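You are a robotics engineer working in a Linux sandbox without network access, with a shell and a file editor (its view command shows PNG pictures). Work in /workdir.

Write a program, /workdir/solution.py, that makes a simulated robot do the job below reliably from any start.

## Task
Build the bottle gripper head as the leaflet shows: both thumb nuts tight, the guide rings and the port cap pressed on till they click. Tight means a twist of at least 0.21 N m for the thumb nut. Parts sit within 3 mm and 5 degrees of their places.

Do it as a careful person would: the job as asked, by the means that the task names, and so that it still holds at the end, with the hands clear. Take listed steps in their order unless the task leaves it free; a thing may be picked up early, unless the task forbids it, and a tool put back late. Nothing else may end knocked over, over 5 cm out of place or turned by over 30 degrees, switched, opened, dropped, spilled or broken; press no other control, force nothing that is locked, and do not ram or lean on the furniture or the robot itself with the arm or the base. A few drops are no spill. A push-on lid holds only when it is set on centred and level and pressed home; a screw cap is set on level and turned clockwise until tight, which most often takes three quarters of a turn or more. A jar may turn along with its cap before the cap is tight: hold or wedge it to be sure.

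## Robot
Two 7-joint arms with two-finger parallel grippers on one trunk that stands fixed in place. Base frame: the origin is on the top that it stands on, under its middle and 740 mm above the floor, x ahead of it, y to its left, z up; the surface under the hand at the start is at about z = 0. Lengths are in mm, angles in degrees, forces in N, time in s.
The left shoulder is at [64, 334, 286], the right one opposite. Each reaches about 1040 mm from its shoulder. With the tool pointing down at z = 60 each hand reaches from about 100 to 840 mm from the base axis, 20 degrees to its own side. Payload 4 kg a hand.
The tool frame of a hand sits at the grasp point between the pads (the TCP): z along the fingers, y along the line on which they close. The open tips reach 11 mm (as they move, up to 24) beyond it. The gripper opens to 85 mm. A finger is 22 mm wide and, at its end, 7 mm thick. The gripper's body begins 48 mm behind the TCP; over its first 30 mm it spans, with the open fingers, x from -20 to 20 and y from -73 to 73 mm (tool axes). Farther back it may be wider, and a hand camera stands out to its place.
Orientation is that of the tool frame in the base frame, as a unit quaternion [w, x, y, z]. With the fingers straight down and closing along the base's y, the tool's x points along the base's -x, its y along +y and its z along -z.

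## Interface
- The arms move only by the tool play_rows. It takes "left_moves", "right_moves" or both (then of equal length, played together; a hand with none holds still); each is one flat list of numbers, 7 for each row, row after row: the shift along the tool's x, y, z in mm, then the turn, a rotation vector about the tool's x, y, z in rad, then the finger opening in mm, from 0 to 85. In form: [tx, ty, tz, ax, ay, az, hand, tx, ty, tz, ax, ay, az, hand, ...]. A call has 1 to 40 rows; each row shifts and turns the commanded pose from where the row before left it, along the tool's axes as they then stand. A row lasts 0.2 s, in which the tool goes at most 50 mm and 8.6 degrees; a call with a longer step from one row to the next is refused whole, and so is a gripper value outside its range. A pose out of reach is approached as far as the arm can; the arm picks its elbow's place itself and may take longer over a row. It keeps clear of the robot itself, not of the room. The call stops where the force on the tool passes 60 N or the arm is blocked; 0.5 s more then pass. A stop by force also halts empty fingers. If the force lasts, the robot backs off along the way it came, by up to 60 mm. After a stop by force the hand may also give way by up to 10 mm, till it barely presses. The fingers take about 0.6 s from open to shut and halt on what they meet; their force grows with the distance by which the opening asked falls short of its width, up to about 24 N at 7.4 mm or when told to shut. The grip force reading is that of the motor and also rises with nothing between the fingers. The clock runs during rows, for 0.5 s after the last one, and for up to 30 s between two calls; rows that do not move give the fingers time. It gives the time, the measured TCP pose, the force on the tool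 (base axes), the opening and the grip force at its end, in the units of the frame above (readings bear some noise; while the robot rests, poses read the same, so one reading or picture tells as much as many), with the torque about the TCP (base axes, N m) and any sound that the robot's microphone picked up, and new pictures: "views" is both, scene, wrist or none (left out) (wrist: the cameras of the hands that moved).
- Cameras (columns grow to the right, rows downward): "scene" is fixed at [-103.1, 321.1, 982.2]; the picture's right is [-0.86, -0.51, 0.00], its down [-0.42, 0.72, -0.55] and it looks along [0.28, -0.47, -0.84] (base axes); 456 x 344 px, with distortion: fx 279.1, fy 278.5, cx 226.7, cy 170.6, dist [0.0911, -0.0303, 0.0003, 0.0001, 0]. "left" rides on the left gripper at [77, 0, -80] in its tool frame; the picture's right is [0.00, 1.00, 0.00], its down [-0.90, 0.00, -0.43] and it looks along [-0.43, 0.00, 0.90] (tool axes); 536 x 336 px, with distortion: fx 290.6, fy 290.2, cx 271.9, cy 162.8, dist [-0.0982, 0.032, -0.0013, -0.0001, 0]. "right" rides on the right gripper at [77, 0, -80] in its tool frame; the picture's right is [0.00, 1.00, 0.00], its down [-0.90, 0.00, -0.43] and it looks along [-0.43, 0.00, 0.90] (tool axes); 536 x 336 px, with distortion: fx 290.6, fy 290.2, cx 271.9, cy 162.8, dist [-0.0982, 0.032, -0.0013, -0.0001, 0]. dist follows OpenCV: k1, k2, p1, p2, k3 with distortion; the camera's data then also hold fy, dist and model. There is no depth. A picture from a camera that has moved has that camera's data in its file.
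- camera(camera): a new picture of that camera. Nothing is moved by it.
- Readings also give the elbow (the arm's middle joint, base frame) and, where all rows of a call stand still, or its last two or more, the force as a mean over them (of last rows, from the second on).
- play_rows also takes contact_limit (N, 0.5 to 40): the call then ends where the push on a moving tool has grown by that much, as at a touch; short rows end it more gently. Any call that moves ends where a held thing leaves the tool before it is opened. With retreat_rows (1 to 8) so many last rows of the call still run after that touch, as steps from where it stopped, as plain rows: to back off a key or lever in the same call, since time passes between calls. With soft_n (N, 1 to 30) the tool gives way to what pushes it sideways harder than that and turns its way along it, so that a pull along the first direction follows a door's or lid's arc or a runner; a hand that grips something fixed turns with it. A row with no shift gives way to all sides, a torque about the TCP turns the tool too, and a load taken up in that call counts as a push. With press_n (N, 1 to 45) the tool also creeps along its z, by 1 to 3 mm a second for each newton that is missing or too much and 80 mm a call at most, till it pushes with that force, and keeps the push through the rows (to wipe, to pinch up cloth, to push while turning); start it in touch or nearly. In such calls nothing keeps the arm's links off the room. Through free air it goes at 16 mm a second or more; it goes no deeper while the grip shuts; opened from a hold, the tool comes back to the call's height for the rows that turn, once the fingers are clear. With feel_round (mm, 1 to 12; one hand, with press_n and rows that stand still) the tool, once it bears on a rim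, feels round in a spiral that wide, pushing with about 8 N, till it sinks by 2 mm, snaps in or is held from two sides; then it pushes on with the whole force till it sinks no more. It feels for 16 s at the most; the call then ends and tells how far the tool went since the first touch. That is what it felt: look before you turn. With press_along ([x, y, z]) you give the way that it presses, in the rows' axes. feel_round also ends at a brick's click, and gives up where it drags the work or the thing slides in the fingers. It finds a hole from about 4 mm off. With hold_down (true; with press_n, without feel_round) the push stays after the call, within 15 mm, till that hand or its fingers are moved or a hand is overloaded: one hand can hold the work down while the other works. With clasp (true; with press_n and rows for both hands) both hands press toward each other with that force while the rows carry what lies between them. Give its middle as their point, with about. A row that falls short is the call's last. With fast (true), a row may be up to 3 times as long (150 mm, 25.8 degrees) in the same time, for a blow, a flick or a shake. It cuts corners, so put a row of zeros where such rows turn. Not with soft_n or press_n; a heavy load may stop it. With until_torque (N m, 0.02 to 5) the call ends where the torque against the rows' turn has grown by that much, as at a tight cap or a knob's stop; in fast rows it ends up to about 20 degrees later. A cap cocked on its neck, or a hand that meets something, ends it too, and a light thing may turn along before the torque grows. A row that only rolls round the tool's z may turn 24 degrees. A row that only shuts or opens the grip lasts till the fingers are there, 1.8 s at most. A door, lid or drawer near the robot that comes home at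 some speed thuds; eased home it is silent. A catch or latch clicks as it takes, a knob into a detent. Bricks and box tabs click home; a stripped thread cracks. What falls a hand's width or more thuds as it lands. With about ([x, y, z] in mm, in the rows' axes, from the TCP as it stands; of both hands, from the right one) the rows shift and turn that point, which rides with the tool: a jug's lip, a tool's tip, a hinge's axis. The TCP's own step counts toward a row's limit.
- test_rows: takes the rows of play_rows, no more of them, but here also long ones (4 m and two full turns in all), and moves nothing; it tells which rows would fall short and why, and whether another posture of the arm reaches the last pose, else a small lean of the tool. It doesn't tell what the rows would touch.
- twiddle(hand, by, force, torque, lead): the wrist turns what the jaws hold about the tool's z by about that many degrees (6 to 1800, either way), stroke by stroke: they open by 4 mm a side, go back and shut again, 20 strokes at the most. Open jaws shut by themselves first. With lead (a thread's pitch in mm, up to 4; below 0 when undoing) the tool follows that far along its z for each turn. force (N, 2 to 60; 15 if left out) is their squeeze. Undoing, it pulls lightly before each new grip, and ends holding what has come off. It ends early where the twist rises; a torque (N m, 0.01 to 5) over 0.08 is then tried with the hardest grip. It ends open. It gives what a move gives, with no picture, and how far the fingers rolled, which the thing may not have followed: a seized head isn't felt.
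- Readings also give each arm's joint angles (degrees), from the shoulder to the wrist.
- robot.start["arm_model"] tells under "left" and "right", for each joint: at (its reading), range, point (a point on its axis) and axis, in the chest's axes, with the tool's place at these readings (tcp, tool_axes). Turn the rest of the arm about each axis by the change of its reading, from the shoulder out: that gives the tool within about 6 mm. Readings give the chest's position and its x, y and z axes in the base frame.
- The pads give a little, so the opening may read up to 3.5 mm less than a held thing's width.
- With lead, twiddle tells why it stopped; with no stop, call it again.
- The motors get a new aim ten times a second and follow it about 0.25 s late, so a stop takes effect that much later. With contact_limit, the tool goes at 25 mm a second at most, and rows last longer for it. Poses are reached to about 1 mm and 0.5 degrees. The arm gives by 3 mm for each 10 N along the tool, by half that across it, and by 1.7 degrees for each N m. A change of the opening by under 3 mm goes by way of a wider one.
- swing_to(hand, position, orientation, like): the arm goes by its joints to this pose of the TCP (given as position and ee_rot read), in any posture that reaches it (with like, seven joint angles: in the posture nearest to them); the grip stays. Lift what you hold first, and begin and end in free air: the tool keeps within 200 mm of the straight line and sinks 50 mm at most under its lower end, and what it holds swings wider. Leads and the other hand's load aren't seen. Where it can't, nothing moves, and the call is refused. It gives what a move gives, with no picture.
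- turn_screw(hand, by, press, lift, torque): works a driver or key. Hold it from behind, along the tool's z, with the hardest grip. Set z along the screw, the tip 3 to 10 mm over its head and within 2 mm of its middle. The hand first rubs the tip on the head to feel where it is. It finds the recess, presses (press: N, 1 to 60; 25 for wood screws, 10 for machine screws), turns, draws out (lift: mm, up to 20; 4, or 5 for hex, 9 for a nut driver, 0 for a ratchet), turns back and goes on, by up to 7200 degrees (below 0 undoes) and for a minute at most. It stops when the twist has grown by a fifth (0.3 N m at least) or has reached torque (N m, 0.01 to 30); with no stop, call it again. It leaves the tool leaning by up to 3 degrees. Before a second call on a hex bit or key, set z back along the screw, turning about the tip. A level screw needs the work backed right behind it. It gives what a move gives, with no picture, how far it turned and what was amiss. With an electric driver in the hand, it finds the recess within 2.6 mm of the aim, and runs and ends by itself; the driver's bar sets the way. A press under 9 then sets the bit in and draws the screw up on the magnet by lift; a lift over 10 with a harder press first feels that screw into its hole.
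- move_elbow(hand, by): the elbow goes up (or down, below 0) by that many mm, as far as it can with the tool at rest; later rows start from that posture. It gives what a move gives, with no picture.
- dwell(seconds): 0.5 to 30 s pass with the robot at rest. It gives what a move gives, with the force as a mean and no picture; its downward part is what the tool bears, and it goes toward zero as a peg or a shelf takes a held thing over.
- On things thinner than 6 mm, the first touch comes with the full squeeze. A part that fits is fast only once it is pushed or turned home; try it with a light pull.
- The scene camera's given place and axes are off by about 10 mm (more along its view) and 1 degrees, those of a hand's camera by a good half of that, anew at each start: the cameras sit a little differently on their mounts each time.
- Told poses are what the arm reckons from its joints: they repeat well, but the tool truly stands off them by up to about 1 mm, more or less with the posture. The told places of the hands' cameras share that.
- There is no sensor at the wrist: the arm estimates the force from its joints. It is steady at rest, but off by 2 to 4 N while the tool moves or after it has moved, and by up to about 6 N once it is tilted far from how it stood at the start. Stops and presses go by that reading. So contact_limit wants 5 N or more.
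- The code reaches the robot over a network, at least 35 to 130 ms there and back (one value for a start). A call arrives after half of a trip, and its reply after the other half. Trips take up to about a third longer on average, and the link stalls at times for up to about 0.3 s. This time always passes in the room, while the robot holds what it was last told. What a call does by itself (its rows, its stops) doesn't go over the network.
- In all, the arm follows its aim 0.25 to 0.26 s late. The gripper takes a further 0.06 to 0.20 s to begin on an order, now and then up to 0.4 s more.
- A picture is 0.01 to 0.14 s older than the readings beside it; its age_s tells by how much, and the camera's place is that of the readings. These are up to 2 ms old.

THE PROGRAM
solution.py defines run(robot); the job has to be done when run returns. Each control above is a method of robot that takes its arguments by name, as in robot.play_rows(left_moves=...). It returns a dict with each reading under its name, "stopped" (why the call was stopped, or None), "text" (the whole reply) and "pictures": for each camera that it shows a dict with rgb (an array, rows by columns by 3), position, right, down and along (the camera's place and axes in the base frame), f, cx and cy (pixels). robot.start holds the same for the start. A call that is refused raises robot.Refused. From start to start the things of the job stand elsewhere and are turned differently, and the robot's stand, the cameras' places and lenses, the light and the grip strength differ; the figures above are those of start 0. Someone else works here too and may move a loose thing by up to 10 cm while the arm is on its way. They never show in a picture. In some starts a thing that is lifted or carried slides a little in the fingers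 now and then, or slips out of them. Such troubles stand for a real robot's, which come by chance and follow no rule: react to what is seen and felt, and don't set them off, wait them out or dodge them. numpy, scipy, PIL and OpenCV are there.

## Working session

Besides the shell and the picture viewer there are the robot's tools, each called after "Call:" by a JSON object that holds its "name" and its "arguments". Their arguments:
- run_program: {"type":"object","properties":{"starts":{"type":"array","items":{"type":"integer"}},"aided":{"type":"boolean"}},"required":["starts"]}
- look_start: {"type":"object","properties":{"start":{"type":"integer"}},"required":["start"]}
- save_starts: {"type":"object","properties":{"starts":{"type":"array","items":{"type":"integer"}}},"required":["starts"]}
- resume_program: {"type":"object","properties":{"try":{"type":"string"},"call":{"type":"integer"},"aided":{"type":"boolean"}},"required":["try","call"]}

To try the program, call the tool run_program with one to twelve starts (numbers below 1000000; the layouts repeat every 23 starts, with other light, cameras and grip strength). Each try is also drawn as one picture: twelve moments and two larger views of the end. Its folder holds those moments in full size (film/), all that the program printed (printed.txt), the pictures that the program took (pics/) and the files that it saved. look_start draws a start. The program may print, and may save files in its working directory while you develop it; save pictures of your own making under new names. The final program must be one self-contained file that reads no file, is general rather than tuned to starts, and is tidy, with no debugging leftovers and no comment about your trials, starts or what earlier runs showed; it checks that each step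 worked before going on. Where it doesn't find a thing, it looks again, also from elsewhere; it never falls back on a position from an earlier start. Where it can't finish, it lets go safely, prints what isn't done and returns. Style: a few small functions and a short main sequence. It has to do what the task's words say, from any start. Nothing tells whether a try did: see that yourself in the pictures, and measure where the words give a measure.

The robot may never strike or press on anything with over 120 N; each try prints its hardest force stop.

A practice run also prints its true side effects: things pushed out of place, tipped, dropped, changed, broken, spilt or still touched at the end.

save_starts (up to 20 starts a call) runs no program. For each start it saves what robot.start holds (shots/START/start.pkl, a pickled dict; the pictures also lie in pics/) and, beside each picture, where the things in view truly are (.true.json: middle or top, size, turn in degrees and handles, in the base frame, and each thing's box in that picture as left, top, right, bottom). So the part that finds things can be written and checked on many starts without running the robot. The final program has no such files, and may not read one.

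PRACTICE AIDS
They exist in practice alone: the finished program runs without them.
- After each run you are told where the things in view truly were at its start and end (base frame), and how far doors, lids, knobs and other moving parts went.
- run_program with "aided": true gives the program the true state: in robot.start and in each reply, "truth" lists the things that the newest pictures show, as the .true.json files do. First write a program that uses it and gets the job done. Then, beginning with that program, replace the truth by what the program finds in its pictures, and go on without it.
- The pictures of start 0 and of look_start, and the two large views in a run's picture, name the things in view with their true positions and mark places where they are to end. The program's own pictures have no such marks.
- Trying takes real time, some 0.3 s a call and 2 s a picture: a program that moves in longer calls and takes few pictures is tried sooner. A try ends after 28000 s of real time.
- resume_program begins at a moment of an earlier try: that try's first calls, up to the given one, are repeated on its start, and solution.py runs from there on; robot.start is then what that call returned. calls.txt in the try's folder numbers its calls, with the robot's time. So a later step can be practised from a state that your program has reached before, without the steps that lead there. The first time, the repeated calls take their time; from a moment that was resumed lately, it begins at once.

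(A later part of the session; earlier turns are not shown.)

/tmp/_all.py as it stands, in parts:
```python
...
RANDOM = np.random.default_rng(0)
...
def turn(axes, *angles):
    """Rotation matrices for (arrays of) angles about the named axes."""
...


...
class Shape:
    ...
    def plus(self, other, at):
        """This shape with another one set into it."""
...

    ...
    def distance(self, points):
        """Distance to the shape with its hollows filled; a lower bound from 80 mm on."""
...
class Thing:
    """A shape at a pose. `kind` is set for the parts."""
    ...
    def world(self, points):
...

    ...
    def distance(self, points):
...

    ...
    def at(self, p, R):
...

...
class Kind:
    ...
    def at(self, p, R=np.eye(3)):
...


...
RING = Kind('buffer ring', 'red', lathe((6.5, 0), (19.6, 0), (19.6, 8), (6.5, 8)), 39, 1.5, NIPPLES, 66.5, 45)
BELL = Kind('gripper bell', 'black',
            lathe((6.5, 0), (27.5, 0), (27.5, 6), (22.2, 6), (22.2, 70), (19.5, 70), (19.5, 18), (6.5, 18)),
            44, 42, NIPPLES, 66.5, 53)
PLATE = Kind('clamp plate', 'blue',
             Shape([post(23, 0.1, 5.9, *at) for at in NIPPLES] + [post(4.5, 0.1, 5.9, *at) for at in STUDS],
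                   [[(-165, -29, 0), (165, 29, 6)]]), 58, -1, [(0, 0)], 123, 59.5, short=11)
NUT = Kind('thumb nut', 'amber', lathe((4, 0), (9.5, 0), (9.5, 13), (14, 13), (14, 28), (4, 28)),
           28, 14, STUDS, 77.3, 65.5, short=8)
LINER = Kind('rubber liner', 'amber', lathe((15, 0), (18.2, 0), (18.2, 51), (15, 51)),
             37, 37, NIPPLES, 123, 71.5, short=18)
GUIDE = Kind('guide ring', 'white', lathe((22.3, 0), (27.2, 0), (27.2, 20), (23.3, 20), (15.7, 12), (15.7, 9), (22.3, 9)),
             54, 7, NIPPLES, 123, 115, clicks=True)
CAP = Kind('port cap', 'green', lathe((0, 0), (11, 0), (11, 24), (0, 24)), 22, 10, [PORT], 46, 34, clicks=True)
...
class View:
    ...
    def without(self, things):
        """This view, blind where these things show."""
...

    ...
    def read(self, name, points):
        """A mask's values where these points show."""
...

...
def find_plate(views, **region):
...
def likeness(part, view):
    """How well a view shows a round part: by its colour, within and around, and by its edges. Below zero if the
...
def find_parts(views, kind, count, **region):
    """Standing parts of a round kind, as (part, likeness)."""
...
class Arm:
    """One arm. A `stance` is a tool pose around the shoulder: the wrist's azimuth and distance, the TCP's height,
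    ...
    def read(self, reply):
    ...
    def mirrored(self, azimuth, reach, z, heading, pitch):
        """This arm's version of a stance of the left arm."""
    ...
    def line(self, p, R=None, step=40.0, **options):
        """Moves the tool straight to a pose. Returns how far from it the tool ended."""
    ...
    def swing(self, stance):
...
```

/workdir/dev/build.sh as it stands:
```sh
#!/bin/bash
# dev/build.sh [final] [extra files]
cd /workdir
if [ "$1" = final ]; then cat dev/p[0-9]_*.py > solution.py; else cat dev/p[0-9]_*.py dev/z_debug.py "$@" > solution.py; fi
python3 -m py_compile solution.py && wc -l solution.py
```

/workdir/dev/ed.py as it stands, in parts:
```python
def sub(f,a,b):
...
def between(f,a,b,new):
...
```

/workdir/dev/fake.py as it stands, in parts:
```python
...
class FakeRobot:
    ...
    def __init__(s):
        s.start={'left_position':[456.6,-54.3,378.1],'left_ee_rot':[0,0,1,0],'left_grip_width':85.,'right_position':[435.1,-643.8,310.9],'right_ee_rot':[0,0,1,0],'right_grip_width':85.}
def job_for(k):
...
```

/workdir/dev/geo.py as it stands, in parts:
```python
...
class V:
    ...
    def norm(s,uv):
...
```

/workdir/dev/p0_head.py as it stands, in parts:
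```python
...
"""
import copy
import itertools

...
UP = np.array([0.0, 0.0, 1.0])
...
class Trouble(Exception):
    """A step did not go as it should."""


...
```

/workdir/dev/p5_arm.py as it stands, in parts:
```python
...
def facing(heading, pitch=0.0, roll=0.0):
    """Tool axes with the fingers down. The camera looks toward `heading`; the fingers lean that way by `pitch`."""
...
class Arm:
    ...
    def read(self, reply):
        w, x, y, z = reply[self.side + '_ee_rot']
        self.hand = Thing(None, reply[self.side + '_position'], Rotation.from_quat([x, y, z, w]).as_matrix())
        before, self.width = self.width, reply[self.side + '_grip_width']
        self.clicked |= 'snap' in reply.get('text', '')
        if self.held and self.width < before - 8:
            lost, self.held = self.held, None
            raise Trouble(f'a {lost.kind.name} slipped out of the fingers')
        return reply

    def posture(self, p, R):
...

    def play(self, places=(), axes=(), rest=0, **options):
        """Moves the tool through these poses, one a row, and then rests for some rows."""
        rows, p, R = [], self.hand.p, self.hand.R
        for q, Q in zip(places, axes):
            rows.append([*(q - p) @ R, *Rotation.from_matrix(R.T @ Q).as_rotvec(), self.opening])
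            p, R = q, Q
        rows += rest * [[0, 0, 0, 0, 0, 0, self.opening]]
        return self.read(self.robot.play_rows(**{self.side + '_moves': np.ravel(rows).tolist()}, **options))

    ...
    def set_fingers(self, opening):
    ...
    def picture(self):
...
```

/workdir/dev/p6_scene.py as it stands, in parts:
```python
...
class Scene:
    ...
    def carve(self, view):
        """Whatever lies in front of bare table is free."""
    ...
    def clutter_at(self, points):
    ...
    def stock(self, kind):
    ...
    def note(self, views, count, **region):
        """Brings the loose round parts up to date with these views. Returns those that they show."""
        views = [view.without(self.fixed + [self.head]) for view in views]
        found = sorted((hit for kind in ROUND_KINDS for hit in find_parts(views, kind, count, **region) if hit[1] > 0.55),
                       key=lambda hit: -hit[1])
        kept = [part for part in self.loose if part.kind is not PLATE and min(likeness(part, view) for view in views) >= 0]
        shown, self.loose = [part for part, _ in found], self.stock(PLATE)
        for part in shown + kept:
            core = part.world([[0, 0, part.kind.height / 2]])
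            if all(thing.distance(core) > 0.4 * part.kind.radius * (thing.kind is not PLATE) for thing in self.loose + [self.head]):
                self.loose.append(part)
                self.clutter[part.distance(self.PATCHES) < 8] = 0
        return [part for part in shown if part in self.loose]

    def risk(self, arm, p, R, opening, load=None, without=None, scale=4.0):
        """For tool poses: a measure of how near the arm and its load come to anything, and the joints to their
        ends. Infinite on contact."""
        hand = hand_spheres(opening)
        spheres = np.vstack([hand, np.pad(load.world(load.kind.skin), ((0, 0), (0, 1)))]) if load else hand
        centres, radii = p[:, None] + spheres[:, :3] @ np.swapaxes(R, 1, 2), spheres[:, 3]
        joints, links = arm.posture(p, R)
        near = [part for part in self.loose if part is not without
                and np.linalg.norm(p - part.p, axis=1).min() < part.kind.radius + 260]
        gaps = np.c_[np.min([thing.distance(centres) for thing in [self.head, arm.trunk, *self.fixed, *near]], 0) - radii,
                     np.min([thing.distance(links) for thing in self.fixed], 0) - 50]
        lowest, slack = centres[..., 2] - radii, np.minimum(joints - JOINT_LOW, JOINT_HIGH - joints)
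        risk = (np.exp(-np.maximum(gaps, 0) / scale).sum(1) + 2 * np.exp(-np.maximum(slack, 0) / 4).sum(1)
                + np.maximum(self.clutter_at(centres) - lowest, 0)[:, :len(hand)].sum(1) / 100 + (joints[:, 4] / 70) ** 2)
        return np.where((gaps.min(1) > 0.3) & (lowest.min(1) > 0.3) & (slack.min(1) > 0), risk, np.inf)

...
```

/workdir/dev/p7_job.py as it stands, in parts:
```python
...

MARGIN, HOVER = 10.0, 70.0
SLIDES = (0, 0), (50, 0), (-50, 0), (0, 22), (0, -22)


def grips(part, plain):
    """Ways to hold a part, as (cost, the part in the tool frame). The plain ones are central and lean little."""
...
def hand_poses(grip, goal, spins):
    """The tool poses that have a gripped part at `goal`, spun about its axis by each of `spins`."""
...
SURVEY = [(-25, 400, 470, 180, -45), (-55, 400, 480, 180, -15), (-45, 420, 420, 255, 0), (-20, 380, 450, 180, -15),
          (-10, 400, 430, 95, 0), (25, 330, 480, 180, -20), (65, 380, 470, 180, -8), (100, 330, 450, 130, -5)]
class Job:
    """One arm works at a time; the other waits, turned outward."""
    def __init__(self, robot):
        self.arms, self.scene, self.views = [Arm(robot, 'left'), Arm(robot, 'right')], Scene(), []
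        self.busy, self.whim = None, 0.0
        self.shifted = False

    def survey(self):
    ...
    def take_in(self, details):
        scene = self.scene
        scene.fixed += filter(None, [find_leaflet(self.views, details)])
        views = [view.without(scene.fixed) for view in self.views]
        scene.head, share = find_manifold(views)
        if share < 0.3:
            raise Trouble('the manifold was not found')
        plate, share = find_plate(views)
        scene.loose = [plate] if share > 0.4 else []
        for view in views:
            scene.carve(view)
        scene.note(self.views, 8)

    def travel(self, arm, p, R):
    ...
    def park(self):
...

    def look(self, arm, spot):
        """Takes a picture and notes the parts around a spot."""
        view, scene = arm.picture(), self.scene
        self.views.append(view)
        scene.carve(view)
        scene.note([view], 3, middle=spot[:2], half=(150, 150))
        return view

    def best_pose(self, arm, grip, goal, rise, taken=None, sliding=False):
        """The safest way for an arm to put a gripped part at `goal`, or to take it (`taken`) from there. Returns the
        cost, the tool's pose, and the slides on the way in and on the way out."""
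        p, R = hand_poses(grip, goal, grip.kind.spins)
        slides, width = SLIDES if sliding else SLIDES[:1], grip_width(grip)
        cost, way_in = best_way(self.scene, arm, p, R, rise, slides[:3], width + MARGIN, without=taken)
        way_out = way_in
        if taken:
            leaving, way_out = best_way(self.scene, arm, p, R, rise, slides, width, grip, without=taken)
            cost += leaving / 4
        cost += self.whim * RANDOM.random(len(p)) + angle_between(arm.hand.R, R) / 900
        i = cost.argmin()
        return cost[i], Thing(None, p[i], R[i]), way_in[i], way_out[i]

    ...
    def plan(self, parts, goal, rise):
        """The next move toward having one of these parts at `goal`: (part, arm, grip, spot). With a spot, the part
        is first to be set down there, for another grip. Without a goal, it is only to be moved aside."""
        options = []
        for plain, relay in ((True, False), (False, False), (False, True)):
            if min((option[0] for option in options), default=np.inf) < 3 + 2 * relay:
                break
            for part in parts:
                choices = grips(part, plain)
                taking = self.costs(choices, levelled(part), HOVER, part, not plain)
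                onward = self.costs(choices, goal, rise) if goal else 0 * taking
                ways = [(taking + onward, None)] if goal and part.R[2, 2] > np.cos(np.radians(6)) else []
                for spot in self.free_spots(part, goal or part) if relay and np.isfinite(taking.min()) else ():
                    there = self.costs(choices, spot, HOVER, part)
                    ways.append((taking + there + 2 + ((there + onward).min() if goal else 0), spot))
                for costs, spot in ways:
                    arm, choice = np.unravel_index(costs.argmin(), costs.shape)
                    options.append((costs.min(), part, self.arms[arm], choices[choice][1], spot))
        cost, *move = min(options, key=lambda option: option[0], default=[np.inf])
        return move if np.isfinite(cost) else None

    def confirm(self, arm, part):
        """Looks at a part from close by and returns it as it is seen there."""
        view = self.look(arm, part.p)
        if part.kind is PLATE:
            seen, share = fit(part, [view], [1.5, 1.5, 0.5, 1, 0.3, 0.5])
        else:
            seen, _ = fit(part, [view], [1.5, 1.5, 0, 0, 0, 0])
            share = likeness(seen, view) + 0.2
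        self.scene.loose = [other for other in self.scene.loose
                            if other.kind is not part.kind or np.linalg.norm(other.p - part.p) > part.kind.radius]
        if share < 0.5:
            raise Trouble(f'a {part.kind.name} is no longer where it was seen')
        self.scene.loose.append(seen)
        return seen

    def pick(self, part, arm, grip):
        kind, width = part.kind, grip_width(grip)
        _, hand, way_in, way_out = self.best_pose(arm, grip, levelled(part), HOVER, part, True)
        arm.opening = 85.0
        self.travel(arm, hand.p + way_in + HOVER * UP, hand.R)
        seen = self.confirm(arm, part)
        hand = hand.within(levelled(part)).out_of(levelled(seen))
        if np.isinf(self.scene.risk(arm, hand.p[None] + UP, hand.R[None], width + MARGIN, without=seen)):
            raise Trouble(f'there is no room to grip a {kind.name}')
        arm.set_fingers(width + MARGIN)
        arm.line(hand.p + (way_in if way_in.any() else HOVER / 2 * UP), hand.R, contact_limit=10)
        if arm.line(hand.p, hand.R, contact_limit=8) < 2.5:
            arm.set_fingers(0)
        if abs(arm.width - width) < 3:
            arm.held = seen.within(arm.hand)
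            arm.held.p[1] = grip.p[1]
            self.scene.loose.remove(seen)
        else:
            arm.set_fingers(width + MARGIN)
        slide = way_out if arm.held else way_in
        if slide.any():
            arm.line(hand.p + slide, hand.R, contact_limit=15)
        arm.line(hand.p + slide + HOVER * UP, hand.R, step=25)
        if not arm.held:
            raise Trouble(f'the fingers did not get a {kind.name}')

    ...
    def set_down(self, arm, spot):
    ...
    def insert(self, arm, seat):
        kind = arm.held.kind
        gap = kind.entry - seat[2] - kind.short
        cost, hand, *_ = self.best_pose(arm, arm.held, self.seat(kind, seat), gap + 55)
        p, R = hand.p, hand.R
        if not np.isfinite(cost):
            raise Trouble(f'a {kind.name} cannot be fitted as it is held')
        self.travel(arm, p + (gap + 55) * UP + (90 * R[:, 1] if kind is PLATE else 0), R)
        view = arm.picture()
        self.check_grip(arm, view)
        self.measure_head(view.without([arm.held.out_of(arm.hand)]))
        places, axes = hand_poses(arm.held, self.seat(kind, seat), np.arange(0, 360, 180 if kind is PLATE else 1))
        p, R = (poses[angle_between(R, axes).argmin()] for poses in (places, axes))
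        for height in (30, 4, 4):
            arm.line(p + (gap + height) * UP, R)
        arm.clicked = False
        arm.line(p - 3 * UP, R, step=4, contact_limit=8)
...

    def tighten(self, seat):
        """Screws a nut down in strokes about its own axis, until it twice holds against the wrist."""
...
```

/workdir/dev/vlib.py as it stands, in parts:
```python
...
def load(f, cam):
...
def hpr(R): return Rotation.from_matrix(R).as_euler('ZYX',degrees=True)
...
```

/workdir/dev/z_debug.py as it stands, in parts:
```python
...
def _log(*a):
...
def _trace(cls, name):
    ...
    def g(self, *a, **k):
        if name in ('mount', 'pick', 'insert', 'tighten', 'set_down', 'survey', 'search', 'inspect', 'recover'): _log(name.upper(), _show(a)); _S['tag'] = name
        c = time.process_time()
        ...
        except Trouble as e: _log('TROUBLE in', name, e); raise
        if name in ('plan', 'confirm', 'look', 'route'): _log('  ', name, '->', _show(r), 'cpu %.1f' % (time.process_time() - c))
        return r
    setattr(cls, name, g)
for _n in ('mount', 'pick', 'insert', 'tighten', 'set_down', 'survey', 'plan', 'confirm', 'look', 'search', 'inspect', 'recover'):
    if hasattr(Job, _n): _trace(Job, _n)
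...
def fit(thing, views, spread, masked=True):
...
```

```bash
cd /workdir && cat > /tmp/x1.py <<'E'

def run(robot):
    np.set_printoptions(precision=2, suppress=True, linewidth=220)
    arm = Arm(robot, 'left'); other = Arm(robot, 'right')
    other.line(other.hand.p + [-20, 0, 60]); other.swing(other.mirrored(90, 360, 400, 180, 0))
    arm.line(arm.hand.p + [-50, 0, 10])
    arm.swing(arm.mirrored(-45, 400, 300, 180, 0))
    aim = arm.hand
    def go(p, R, n=3, **kw):
        nonlocal aim
        rows = []; q, Q = aim.p, aim.R; rv = Rotation.from_matrix(aim.R.T @ R).as_rotvec()
        for i in range(1, n + 1):
            a = aim.p + (p - aim.p) * i / n; A = aim.R @ Rotation.from_rotvec(rv * i / n).as_matrix()
            rows += [*(a - q) @ Q, *Rotation.from_matrix(Q.T @ A).as_rotvec(), 85]; q, Q = a, A
        if kw.pop('test', 0): return robot.test_rows(left_moves=[float(x) for x in rows])
        d = arm.read(robot.play_rows(left_moves=[float(x) for x in rows], **kw)); aim = Thing(None, p, R)
        print('err', arm.hand.p - p, Rotation.from_matrix(arm.hand.R @ R.T).as_rotvec(degrees=True), 'Tz', d['left_ft_torque'][2], 'j3', d['left_joint angles'][2], 't', d['t'])
        return d
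    p0, R0 = aim.p.copy(), aim.R.copy()
    for i in range(16):
        go(p0 + RANDOM.uniform(-50, 50, 3), turn('z', RANDOM.uniform(-10, 10)) @ R0, 4, **({'contact_limit': 10} if i > 12 else {}))
    print('rest')
    for i in range(4): go(aim.p, aim.R, 3)
    print('dwell', [robot.dwell(seconds=2)['left_ft_torque'][2] for i in range(6)])
    print('dwell', [robot.dwell(seconds=0.5)['left_ft_torque'][2] for i in range(6)])
    print('small steps')
    for i in range(6): go(aim.p + [0.5, 0, 0], aim.R, 1)
    print('short')
    print(go(np.array([60, 290, 300.]), R0, 14, test=1))
    print(go(np.array([230, 300, 300.]), R0, 14)['text'])
    print(go(p0, R0, 14)['text'][-400:])
    d = robot.move_elbow(hand='left', by=200); print(d['text'][-300:], d['left_joint angles'], d['t']); arm.read(d); print(arm.hand.p - p0)
    go(p0, R0, 1)
E
dev/build.sh /tmp/x1.py
```

```text
1160 solution.py
```

Call:
{"name": "run_program", "arguments": {"starts": [3]}}

```text
start 3: the program ran to its end; ended at 89 s after 47 calls; force stops 0; side effects: none; picture: runs/020_start3/film.png
truly, at the start (base frame, mm): buffer ring middle [180.0, 265.0, 4.0], turned 107.0 degrees; gripper bell middle [172.0, -55.0, 35.0], turned -14.0 degrees; rubber liner middle [18.0, -476.0, 26.0], turned -127.0 degrees; buffer ring middle [179.0, 398.0, 4.0], turned 176.0 degrees; gripper bell middle [209.0, 157.0, 35.0], turned -178.0 degrees; rubber liner middle [378.0, -212.0, 26.0], turned -90.0 degrees; buffer ring middle [323.0, -39.0, 4.0], turned 70.0 degrees; gripper bell middle [64.0, 115.0, 35.0], turned 53.0 degrees; rubber liner middle [373.0, -494.0, 26.0], turned 148.0 degrees; clamp plate middle [404.0, 22.0, 17.0], turned -91.0 degrees; guide ring middle [217.0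, -579.0, 10.0], turned -96.0 degrees; guide ring middle [257.0, -305.0, 10.0], turned -104.0 degrees; thumb nut middle [192.0, -419.0, 14.0], turned 143.0 degrees; thumb nut middle [304.0, -471.0, 14.0], turned -156.0 degrees; port cap middle [416.0, -347.0, 12.0], turned 169.0 degrees; leaflet middle [555.0, -15.0, 133.0], turned -88.0 degrees
truly, at the end (base frame, mm): buffer ring middle [180.0, 265.0, 4.0], turned 107.0 degrees; gripper bell middle [172.0, -55.0, 35.0], turned -14.0 degrees; rubber liner middle [18.0, -476.0, 26.0], turned -127.0 degrees; buffer ring middle [179.0, 398.0, 4.0], turned 176.0 degrees; gripper bell middle [209.0, 157.0, 35.0], turned -178.0 degrees; rubber liner middle [378.0, -212.0, 26.0], turned -90.0 degrees; buffer ring middle [323.0, -39.0, 4.0], turned 70.0 degrees; gripper bell middle [64.0, 115.0, 35.0], turned 53.0 degrees; rubber liner middle [373.0, -494.0, 26.0], turned 148.0 degrees; clamp plate middle [404.0, 22.0, 17.0], turned -91.0 degrees; guide ring middle [117.0, -239.0, 10.0], turned -169.0 degrees; guide ring middle [217.0, -579.0, 10.0], turned -96.0 degrees; guide ring middle [257.0, -305.0, 10.0], turned -104.0 degrees; thumb nut middle [192.0, -419.0, 14.0], turned 143.0 degrees; thumb nut middle [304.0, -471.0, 14.0], turned -156.0 degrees; port cap middle [416.0, -347.0, 12.0], turned 169.0 degrees
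 steps
err [ 0.24 -0.65 -1.48] [ 0.04  0.1  -0.01] Tz 0.1 j3 -2.8 t 76.8
err [ 0.54 -0.95 -1.28] [0.04 0.1  0.03] Tz 0.1 j3 -2.8 t 77.5
err [-0.06 -0.95 -1.38] [ 0.04  0.1  -0.01] Tz 0.07 j3 -2.8 t 78.3
err [ 0.04  0.15 -1.48] [0.04 0.1  0.03] Tz 0.1 j3 -2.8 t 79.2
err [ 0.24 -0.55 -1.18] [0.04 0.1  0.03] Tz 0.05 j3 -2.8 t 80.0
err [-0.36 -0.55 -1.28] [ 0.04  0.1  -0.01] Tz 0.04 j3 -2.8 t 80.8
short
{'stopped': None, 'text': "left hand would fall short: row 13, 14 (row 13: the arm would meet the robot's body; short by 9.0 mm and 0.0 degrees; no clear posture reaches the last pose from here)", 'left hand would fall short': "row 13, 14 (row 13: the arm would meet the robot's body; short by 9.0 mm and 0.0 degrees; no clear posture reaches the last pose from here)", 'pictures': {}}
err [-1.1 -0.9 -1.9] [-0.15 -0.06  0.41] Tz -0.01 j3 14.0 t 84.2
t: 84.2
left_position: [228.9, 299.1, 298.1]
left_ee_rot: [0.0, 0.925, -0.381, 0.001]
left_ft_force: [0.6, -0.3, -0.5]
left_ft_torque: [0.02, 0.03, -0.01]
left_grip_width: 85.2
left_finger_force: 0.1
left_joint angles: [31.8, -19.8, 14.0, 123.1, 4.8, 76.0, 25.1]
left_elbow: [-57.1, 408.9, 681.8]
right_position: [59.8, -689.9, 400.5]
right_ee_rot: [0.0, -0.707, 0.707, 0.0]
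right_ft_force: [0.2, -0.3, -1.8]
right_ft_torque: [0.06, 0.07, -0.08]
right_grip_width: 85.2
right_finger_force: 0.0
right_joint angles: [-87.2, 6.2, 3.5, 82.8, -0.3, 91.1, 0.6]
right_elbow: [56.8, -376.0, 704.0]
left joints allow a turn about the tool's z of: [230.0, -320.0]
chest position: [0.2, -0.3, 285.9]
chest axes: [[1.0, 0.0, 0.0], [0.0, 1.0, 0.0], [0.0, 0.0, 1.0]]
err [ 1.1 -1.4 -1.4] [ 0.11 -0.04  0.26] Tz 0.13 j3 -2.8 t 87.7
0, -0.707, 0.707, 0.0]
right_ft_force: [-0.1, -1.4, -2.2]
right_ft_torque: [0.15, 0.05, -0.19]
right_grip_width: 85.2
right_finger_force: 0.1
right_joint angles: [-87.2, 6.1, 3.5, 82.8, -0.3, 91.0, 0.6]
right_elbow: [57.0, -375.0, 704.1]
left joints allow a turn about the tool's z of: [240.0, -180.0]
chest position: [0.2, -0.3, 285.9]
chest axes: [[1.0, 0.0, 0.0], [0.0, 1.0, 0.0], [0.0, 0.0, 1.0]]
e: [-0.2, -0.8, -1.6]
right_ft_torque: [0.06, 0.07, -0.17]
right_grip_width: 85.2
right_finger_force: 0.3
right_joint angles: [-87.2, 6.2, 3.5, 82.8, -0.3, 91.1, 0.6]
right_elbow: [57.1, -376.1, 704.1]
chest position: [0.2, -0.3, 285.9]
chest axes: [[1.0, 0.0, 0.0], [0.0, 1.0, 0.0], [0.0, 0.0, 1.0]] [42.8, 13.7, -2.8, 92.3, 0.8, 74.1, -0.8] 88.5
[ 0.9 -1.2 -1.4]
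err [ 0.9 -1.1 -1.4] [-0.   -0.    0.41] Tz 0.15 j3 -2.8 t 89.3
```

```bash
cd /workdir && head -26 runs/020_start3/printed.txt
```

```text
err [-0.2  -0.08 -0.3 ] [-0.1   0.06  0.18] Tz 0.1 j3 -5.0 t 19.8
err [-0.13  0.42 -0.46] [-0.32  0.11  0.2 ] Tz 0.03 j3 -0.7 t 21.1
err [ 0.04 -0.21 -0.29] [-0.3  -0.09  0.1 ] Tz -0.14 j3 -3.6 t 22.6
err [ 0.26 -0.16 -0.37] [0.05 0.36 0.33] Tz 0.01 j3 -1.8 t 23.9
err [ 0.48  0.15 -0.37] [-0.21  0.09  0.06] Tz 0.19 j3 -0.4 t 25.3
err [ 0.47  0.07 -0.56] [-0.19 -0.18  0.29] Tz 0.01 j3 -3.7 t 26.7
err [ 1.06  0.23 -0.62] [-0.26  0.31  0.29] Tz 0.07 j3 -0.2 t 28.1
err [ 0.45  0.05 -0.94] [-0.31  0.14  0.11] Tz 0.21 j3 -1.3 t 29.5
err [-0.11 -0.15 -0.44] [-0.15 -0.05  0.2 ] Tz 0.06 j3 -3.8 t 30.9
err [ 1.12  0.25 -0.4 ] [-0.36  0.04  0.23] Tz -0.14 j3 -1.5 t 32.3
err [ 0.15 -0.29 -1.03] [-0.1   0.05  0.11] Tz 0.11 j3 -3.5 t 33.7
err [-0.26  0.37 -1.12] [-0.28  0.23  0.01] Tz 0.09 j3 -2.0 t 35.1
err [ 0.5  -0.16 -1.31] [-0.11  0.31 -0.02] Tz 0.05 j3 -4.5 t 36.5
err [ 0.55 -0.46 -1.71] [-0.1   0.06  0.48] Tz 0.11 j3 -2.1 t 41.9
err [ 0.27 -0.23 -1.06] [-0.2   0.11  0.39] Tz 0.13 j3 -2.4 t 45.9
err [ 0.64 -0.85 -1.68] [ 0.19  0.17 -0.01] Tz 0.06 j3 -2.8 t 49.0
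rest
err [ 0.74 -0.65 -1.38] [ 0.04  0.1  -0.01] Tz 0.04 j3 -2.8 t 50.2
err [ 0.74 -0.65 -1.48] [ 0.04  0.1  -0.01] Tz 0.03 j3 -2.8 t 51.4
err [ 0.74 -0.65 -1.48] [ 0.04  0.1  -0.01] Tz 0.06 j3 -2.8 t 52.6
err [ 0.74 -0.55 -1.48] [ 0.04  0.1  -0.01] Tz 0.05 j3 -2.8 t 53.8
dwell [0.05, 0.11, 0.11, 0.09, 0.12, 0.1]
dwell [0.08, 0.11, 0.08, 0.09, 0.09, 0.1]
small steps
err [ 0.24 -0.65 -1.48] [ 0.04  0.1  -0.01] Tz 0.1 j3 -2.8 t 76.8
err [ 0.54 -0.95 -1.28] [0.04 0.1  0.03] Tz 0.1 j3 -2.8 t 77.5
```

```bash
cd /workdir && python3 - <<'E'
import json,numpy as np
T=json.load(open('dev/truth.json'))
k=list(T)[0]; print(type(T[k]), str(T[k])[:300])
P=np.array([t['middle'][:2] for v in T.values() for t in (v if isinstance(v,list) else v.values()) if t['name'] not in('leaflet',)])
print(P.min(0),P.max(0))
H=np.histogram2d(P[:,0],P[:,1],[np.arange(-200,801,100),np.arange(-900,901,100)])[0].astype(int); print(H)
E
```

```text
<class 'list'> [{'name': 'buffer ring', 'centre': [173.0, -122.0, 4.0], 'size': [40.0, 38.0, 8.0], 'yaw': -61.0, 'tilt': 0, 'foot_top_z': [0.0, 8.0]}, {'name': 'gripper bell', 'centre': [343.0, 217.0, 35.0], 'size': [55.0, 55.0, 70.0], 'yaw': 120.0, 'tilt': 0, 'foot_top_z': [0.0, 70.0]}, {'name': 'rubber liner', 'Traceback (most recent call last):
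  File "<stdin>", line 4, in <module>
KeyError: 'middle'
```

```bash
cd /workdir && python3 - <<'E'
import json,numpy as np
T=json.load(open('dev/truth.json'))
P=np.array([t['centre'][:2] for v in T.values() for t in v if t['name'] not in('leaflet','safety goggles','dust mask')])
print(P.min(0),P.max(0))
H=np.histogram2d(P[:,0],P[:,1],[np.arange(-200,801,100),np.arange(-900,901,100)])[0].astype(int); print(H)
for k,v in T.items():
    o=[(t['name'],t['centre'],t['size']) for t in v if t['name'] in('safety goggles','dust mask')]
    if o: print(k,o)
E
```

```text
[-124. -798.] [883. 837.]
[[ 0  0  0  0  0  0  0  1  0  1  0  0  0  0  0  0  0  0]
 [ 0  0  0  0  0  1  0  1  1  0  1  0  0  1  0  0  0  0]
 [ 0  0  2  1  5  0  1  9  2  5  6  2  0  1  1  1  0  0]
 [ 0  2  2  4  6  8 11  7  8 10  8 10  8  7  4  3  0  0]
 [ 0  2  4  6  6  6  3  6  8 11  5  3  3  6  3  1  1  3]
 [ 0  0  2  2  8  9  9 14 12  8  7  5  8  3  4  4  1  1]
 [ 0  0  2  3  5  1  8  4  3  6  1  3  2  2  2  1  0  0]
 [ 0  0  0  0  1  0  0  0  1  0  2  0  0  0  0  0  0  0]
 [ 0  0  0  0  0  0  0  1  0  1  0  1  0  0  0  0  0  0]
 [ 0  0  0  0  0  0  0  0  1  2  1  0  0  0  0  0  0  0]]
0 [('dust mask', [580.0, 320.0, 32.0], [122.0, 116.0, 63.0]), ('safety goggles', [580.0, -750.0, 37.0], [164.0, 159.0, 76.0])]
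1 [('safety goggles', [530.0, -500.0, 37.0], [164.0, 159.0, 76.0])]
2 [('dust mask', [580.0, 220.0, 32.0], [122.0, 116.0, 63.0]), ('safety goggles', [580.0, -850.0, 37.0], [164.0, 159.0, 76.0])]
3 [('dust mask', [580.0, 420.0, 32.0], [122.0, 116.0, 63.0])]
4 [('dust mask', [580.0, 720.0, 32.0], [122.0, 116.0, 63.0])]
5 [('dust mask', [530.0, 770.0, 32.0], [122.0, 116.0, 63.0])]
6 [('dust mask', [580.0, 220.0, 32.0], [122.0, 116.0, 63.0]), ('safety goggles', [580.0, -850.0, 37.0], [164.0, 159.0, 76.0])]
9 [('dust mask', [580.0, 720.0, 32.0], [122.0, 116.0, 63.0])]
10 [('dust mask', [580.0, 420.0, 32.0], [122.0, 116.0, 63.0])]
11 [('safety goggles', [530.0, -600.0, 37.0], [164.0, 159.0, 76.0])]
12 [('dust mask', [580.0, 420.0, 32.0], [122.0, 116.0, 63.0])]
13 [('dust mask', [580.0, 620.0, 32.0], [122.0, 116.0, 63.0])]
14 [('dust mask', [580.0, 320.0, 32.0], [122.0, 116.0, 63.0])]
15 [('dust mask', [580.0, 320.0, 32.0], [122.0, 116.0, 63.0]), ('safety goggles', [580.0, -750.0, 37.0], [164.0, 159.0, 76.0])]
16 [('dust mask', [580.0, 220.0, 32.0], [122.0, 116.0, 63.0])]
22 [('dust mask', [480.0, 420.0, 32.0], [122.0, 116.0, 63.0])]
```

```bash
cd /workdir && cat > /tmp/e.py <<'E'
exec(open('dev/ed.py').read())
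sub('p5_arm.py','''    def play(self, places=(), axes=(), rest=0, **options):
        """Moves the tool through these poses, one a row, and then rests for some rows."""
        rows, p, R = [], self.hand.p, self.hand.R
''','''    def play(self, places=(), axes=(), rest=0, start=None, **options):
        """Moves the tool through these poses, one a row, and then rests for some rows."""
        rows, (p, R) = [], start or (self.hand.p, self.hand.R)
''')
sub('p5_arm.py','''        self.clicked |= 'snap' in reply.get('text', '')
''','''        self.clicked |= 'snap' in reply.get('text', '')
        self.twist = reply[self.side + '_ft_torque'][2]
''')
sub('p5_arm.py','''            raise Trouble(f'a {lost.kind.name} slipped out of the fingers')
        return reply
''','''            raise Trouble(f'a {lost.kind.name} slipped out of the fingers', self.hand.p)
''')
sub('p5_arm.py','''        return self.read(self.robot.play_rows(''','''        self.read(self.robot.play_rows(''')
sub('p0_head.py','''    """A step did not go as it should."""
''','''    """A step did not go as it should. `spot` is where a part went missing, if one did."""

    def __init__(self, text, spot=None):
        super().__init__(text)
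        self.spot = spot
''')
sub('p6_scene.py',"""+ (joints[:, 4] / 70) ** 2)""","""
                + (joints[:, 4] / 70) ** 2 + (joints[:, 6] / 150) ** 6)""")
sub('p6_scene.py',"sum(1) / 100 \n","sum(1) / 100\n")
sub('p7_job.py','''            seen, _ = fit(part, [view], [1.5, 1.5, 0, 0, 0, 0])
            share = likeness(seen, view) + 0.2
''','''            seen, share = fit(part, [view], [1.5, 1.5, 0, 0, 0, 0])
            share = max(share, likeness(seen, view) + 0.2)
''')
sub('p7_job.py',"is no longer where it was seen')","is no longer where it was seen', part.p)")
sub('p7_job.py',"""            raise Trouble(f'the fingers did not get a {kind.name}')""","""            self.scene.loose.remove(seen)
            raise Trouble(f'the fingers did not get a {kind.name}', seen.p)""")
sub('p7_job.py',"""        self.shifted = False
""","""        self.hunches = []
""")
between('p7_job.py',"    def look(self","    def best_pose(",'''    def look(self, arm):
        self.views.append(arm.picture())
        self.scene.carve(self.views[-1])
        return self.views[-1]

    def look_at(self, spot):
        """Looks at a spot from a direction that is safe, clear and otherwise left to chance."""
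        scene, R = self.scene, facing(*np.mgrid[0:360:20, -25:30:15].reshape(2, -1))
        sights = R @ [0.3, 0, -0.95] * np.linspace(30, 330, 16)[:, None, None] + spot * [1, 1, 0]
        hidden = np.min([thing.distance(sights) for thing in scene.fixed + scene.loose + [scene.head]], (0, 1)) < 5
        p = sights[-1] - R @ [77, 0, -80]
        costs = np.array([scene.risk(arm, p, R, 85) + (arm is not self.busy) for arm in self.arms])
        costs += 4 * hidden + 2 * RANDOM.random(len(p))
        side, i = np.unravel_index(costs.argmin(), costs.shape)
        if np.isfinite(costs.min()):
            self.arms[side].opening = 85.0
            self.travel(self.arms[side], p[i], R[i])
            self.look(self.arms[side])

    def search(self, kind, spots):
        """Looks at one spot after another until there is one more part of this kind. Tells whether there is."""
        scene, known = self.scene, len(self.scene.stock(kind))
        for spot in spots:
            with contextlib.suppress(Trouble):
                self.look_at(spot)
                scene.note(self.views[-1:], 4, middle=spot[:2], half=(300, 300))
                if kind is PLATE:
                    scene.note_plate(self.views[-2:])
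            if len(scene.stock(kind)) > known:
                return True
        return False

    def find(self, kind):
        """Searches for a part: where one went missing or half showed, under the plate, and all over the table."""
        scene = self.scene
        views = [view.without(scene.fixed + scene.loose + [scene.head]) for view in self.views[:2 * len(SURVEY)]]
        faint = [] if kind is PLATE else sorted(find_parts(views, kind, 8), key=lambda hit: -hit[1])
        if self.search(kind, self.hunches[-2:] + [part.p for part, _ in faint if scene.clutter_at(part.p) > 0][:2]):
            return
        for plate in scene.stock(PLATE):
            self.move(*self.plan([plate], None, 0))
            if self.search(kind, plate.world([[0, 0, 0], [-120, 0, 0], [120, 0, 0]])):
                return
        spots = np.mgrid[-100:700:250, -750:751:250, 0:1].reshape(3, -1).T
        if not self.search(kind, sorted(spots, key=lambda spot: np.linalg.norm(spot - scene.head.p))):
            raise Trouble(f'no {kind.name} was found within reach')

''')
sub('p7_job.py',"""        view = self.look(arm, part.p)
""","""        view = self.look(arm)
        self.scene.note([view], 3, middle=part.p[:2], half=(150, 150))
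""")
sub('p7_job.py',"""        plate, share = find_plate(views)
        scene.loose = [plate] if share > 0.4 else []
""","""        scene.note_plate(views)
""")
sub('p6_scene.py','''    def risk(''','''    def note_plate(self, views):
        plate, share = find_plate(views)
        if share > 0.4:
            self.loose = [part for part in self.loose if part.kind is not PLATE] + [plate]

    def risk(''')
sub('p6_scene.py','''with these views. Returns those that they show."""''','''with these views."""''')
sub('p6_scene.py','''        shown, self.loose = [part for part, _ in found], self.stock(PLATE)
        for part in shown + kept:
''','''        self.loose = self.stock(PLATE)
        for part in [part for part, _ in found] + kept:
''')
sub('p6_scene.py','''        return [part for part in shown if part in self.loose]
''','')
sub('p0_head.py','import copy\n','import contextlib\nimport copy\n')
sub('p7_job.py',"""        return move if np.isfinite(cost) else None
""","""        if not np.isfinite(cost):
            raise Trouble('no part that is needed is in sight and within reach')
        return move
""")
between('p7_job.py',"    def tighten(",None,'''    def strokes(self, nut):
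        """The arm and the tool poses for the longest safe stroke about a nut's axis."""
        spins, options = np.arange(0, -570, -8), []
        for arm, (cost, grip) in itertools.product(self.arms, grips(nut, True)):
            p, R = hand_poses(grip, nut, spins)
            risks = np.max([self.scene.risk(arm, p + z * UP, R, NUT.width + 12) for z in (1, HOVER)], 0)
            options += [(risks[i:i + rows].max() / 2 + cost + 50 / rows + 0.2 * (arm is not self.busy), arm, grip, spins[i:i + rows])
                        for rows in (26, 18, 12, 7) for i in range(45)]
        cost, *stroke = min(options, key=lambda option: option[0])
        if not np.isfinite(cost):
            raise Trouble('there is no room to turn a thumb nut')
        return stroke

    def tighten(self, seat):
        """Screws a nut down, stroke by stroke, until it holds against the wrist three times."""
        nut = NUT.at(self.scene.head.world(seat + NUT.short * UP))
        arm, grip, spins = self.strokes(nut)
        p, R = hand_poses(grip, nut, spins)
        arm.opening = NUT.width + 12.0
        self.travel(arm, p[0] + HOVER * UP, R[0])
        p, R = hand_poses(grip, fit(nut, [arm.picture()], [1, 1, 0, 0, 0, 0])[0], spins)
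        turned, twists = 0.0, [0.0, 0.0, 0.0]
        while np.mean(twists[-3:]) < TIGHT and turned < 4500:
            places = p - np.minimum(PITCH * (turned + spins[0] - spins) / 360, NUT.short)[:, None] * UP
            if arm.line(places[0], R[0], contact_limit=8) > 3:
                break
            arm.set_fingers(0)
            arm.play(places[1:] - 0.7 * UP, R[1:], rest=2, start=(places[0], R[0]))
            loaded = arm.twist
            arm.set_fingers(NUT.width + 12)
            twists.append(loaded - arm.twist)
            turned += spins[0] - spins[-1]
            arm.play(places[-2::-1], R[-2::-1], rest=2)
        arm.line(arm.hand.p + HOVER * UP, step=25)
        if np.mean(twists[-3:]) < TIGHT:
            raise Trouble('a thumb nut does not get tight')

    def move(self, part, arm, grip, spot):
        self.pick(part, arm, grip)
        if spot:
            self.set_down(arm, spot)

    def mount(self, kind, seat):
        """Fits one part, and makes up for what goes wrong on the way."""
        scene, rise = self.scene, kind.entry - seat[2] - kind.short + 55
        for attempt in range(8):
            self.whim = 0.5 * attempt
            try:
                if not scene.stock(kind) and not self.busy.held:
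                    self.find(kind)
                if not self.busy.held:
                    self.move(*self.plan(scene.stock(kind), self.seat(kind, seat), rise))
                if self.busy.held:
                    self.insert(self.busy, seat)
                    break
            except Trouble as trouble:
                print(f'Trying again: {trouble}.')
                if trouble.spot is not None:
                    self.hunches.append(trouble.spot)
                    self.search(kind, 3 * [trouble.spot])
        else:
            raise Trouble(f'a {kind.name} could not be fitted')
        if kind is NUT:
            self.tighten(seat)
        scene.head.shape = scene.head.shape.plus(kind.shape, seat)


def run(robot):
    job = Job(robot)
    steps = [(kind, seat) for kind in (RING, BELL, PLATE, NUT, LINER, GUIDE, CAP) for seat in kind.seats]
    try:
        job.survey()
        while steps:
            job.mount(*steps[0])
            del steps[0]
        job.park()
    except (Trouble, robot.Refused) as trouble:
        print(f'Stopped: {trouble}. Not fitted:', ', '.join(kind.name for kind, _ in steps))
''')
sub('p7_job.py',"MARGIN, HOVER = 10.0, 70.0\n","MARGIN, HOVER = 10.0, 70.0\nPITCH, TIGHT = 1.25, 0.24\n")
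sub('z_debug.py',"'search', 'inspect', 'recover'): _log(name","'search', 'find', 'inspect', 'recover'): _log(name")
sub('z_debug.py',"'confirm', 'look', 'search', 'inspect'","'confirm', 'find', 'search', 'inspect'")
sub('z_debug.py',"if name in ('plan', 'confirm', 'look', 'route')","if name in ('plan', 'search')")
sub('fake.py',"'left_grip_width':85.,","'left_grip_width':85.,'left_ft_torque':[0,0,0],'right_ft_torque':[0,0,0],")
E
python3 /tmp/e.py && dev/build.sh && cat > /tmp/t1.py <<'E'
exec(open('dev/vlib.py').read()); exec(open('dev/fake.py').read())
for k in range(23):
    job=job_for(k); sc=job.scene
    for kind in (RING,BELL,PLATE):
        for s in kind.seats: sc.head.shape=sc.head.shape.plus(kind.shape,s)
    sc.loose=[p for p in sc.loose if p.kind not in (RING,BELL,PLATE)]
    out=[]
    for seat in NUT.seats:
        nut=NUT.at(sc.head.world(seat+8*UP)); arm,grip,spins=job.strokes(nut)
        out.append('%s rows %d pitch %.0f %s'%(arm.side[0],len(spins),hpr(grip.R)[1],nut.p[:2].round()))
    print(k,' | '.join(out))
E
python3 /tmp/t1.py
```

```text
1185 solution.py
0 r rows 26 pitch 0 [267. -53.] | l rows 18 pitch 7 [ 267. -347.]
1 r rows 26 pitch 0 [216. 198.] | r rows 26 pitch 0 [216. -96.]
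2 r rows 26 pitch 0 [ 265. -152.] | r rows 26 pitch -7 [ 265. -446.]
3 r rows 26 pitch 0 [266.  47.] | l rows 26 pitch 0 [ 265. -247.]
4 r rows 18 pitch 7 [265. 347.] | r rows 26 pitch 0 [265.  53.]
5 l rows 18 pitch -22 [215. 397.] | r rows 26 pitch 0 [215. 103.]
6 r rows 26 pitch 0 [ 266. -153.] | r rows 26 pitch -7 [ 266. -447.]
7 r rows 26 pitch 0 [548.  36.] | r rows 26 pitch 0 [254.  35.]
8 r rows 26 pitch 0 [253. -35.] | r rows 26 pitch 0 [547. -34.]
9 r rows 18 pitch 7 [265. 347.] | r rows 26 pitch 0 [264.  53.]
10 r rows 26 pitch 0 [266.  47.] | l rows 26 pitch 0 [ 266. -247.]
11 r rows 26 pitch 0 [215.  97.] | l rows 26 pitch 0 [ 215. -197.]
12 r rows 26 pitch 0 [265.  48.] | l rows 26 pitch 0 [ 266. -246.]
13 r rows 26 pitch 0 [264. 247.] | r rows 26 pitch 0 [264. -47.]
14 r rows 26 pitch 0 [266. -52.] | l rows 18 pitch 7 [ 266. -346.]
15 r rows 26 pitch 0 [265. -53.] | l rows 18 pitch 7 [ 265. -347.]
16 r rows 26 pitch 0 [ 265. -153.] | r rows 26 pitch -7 [ 265. -447.]
17 r rows 26 pitch 0 [265. 147.] | r rows 26 pitch 0 [ 265. -147.]
18 r rows 18 pitch 7 [266. 346.] | r rows 26 pitch 0 [266.  52.]
19 r rows 18 pitch 7 [264. 347.] | r rows 26 pitch 0 [264.  53.]
20 r rows 26 pitch 0 [216. 196.] | r rows 26 pitch 0 [215. -98.]
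21 r rows 18 pitch 7 [265. 346.] | r rows 26 pitch 0 [266.  52.]
22 r rows 26 pitch 0 [165.  47.] | l rows 12 pitch -7 [ 165. -247.]
```

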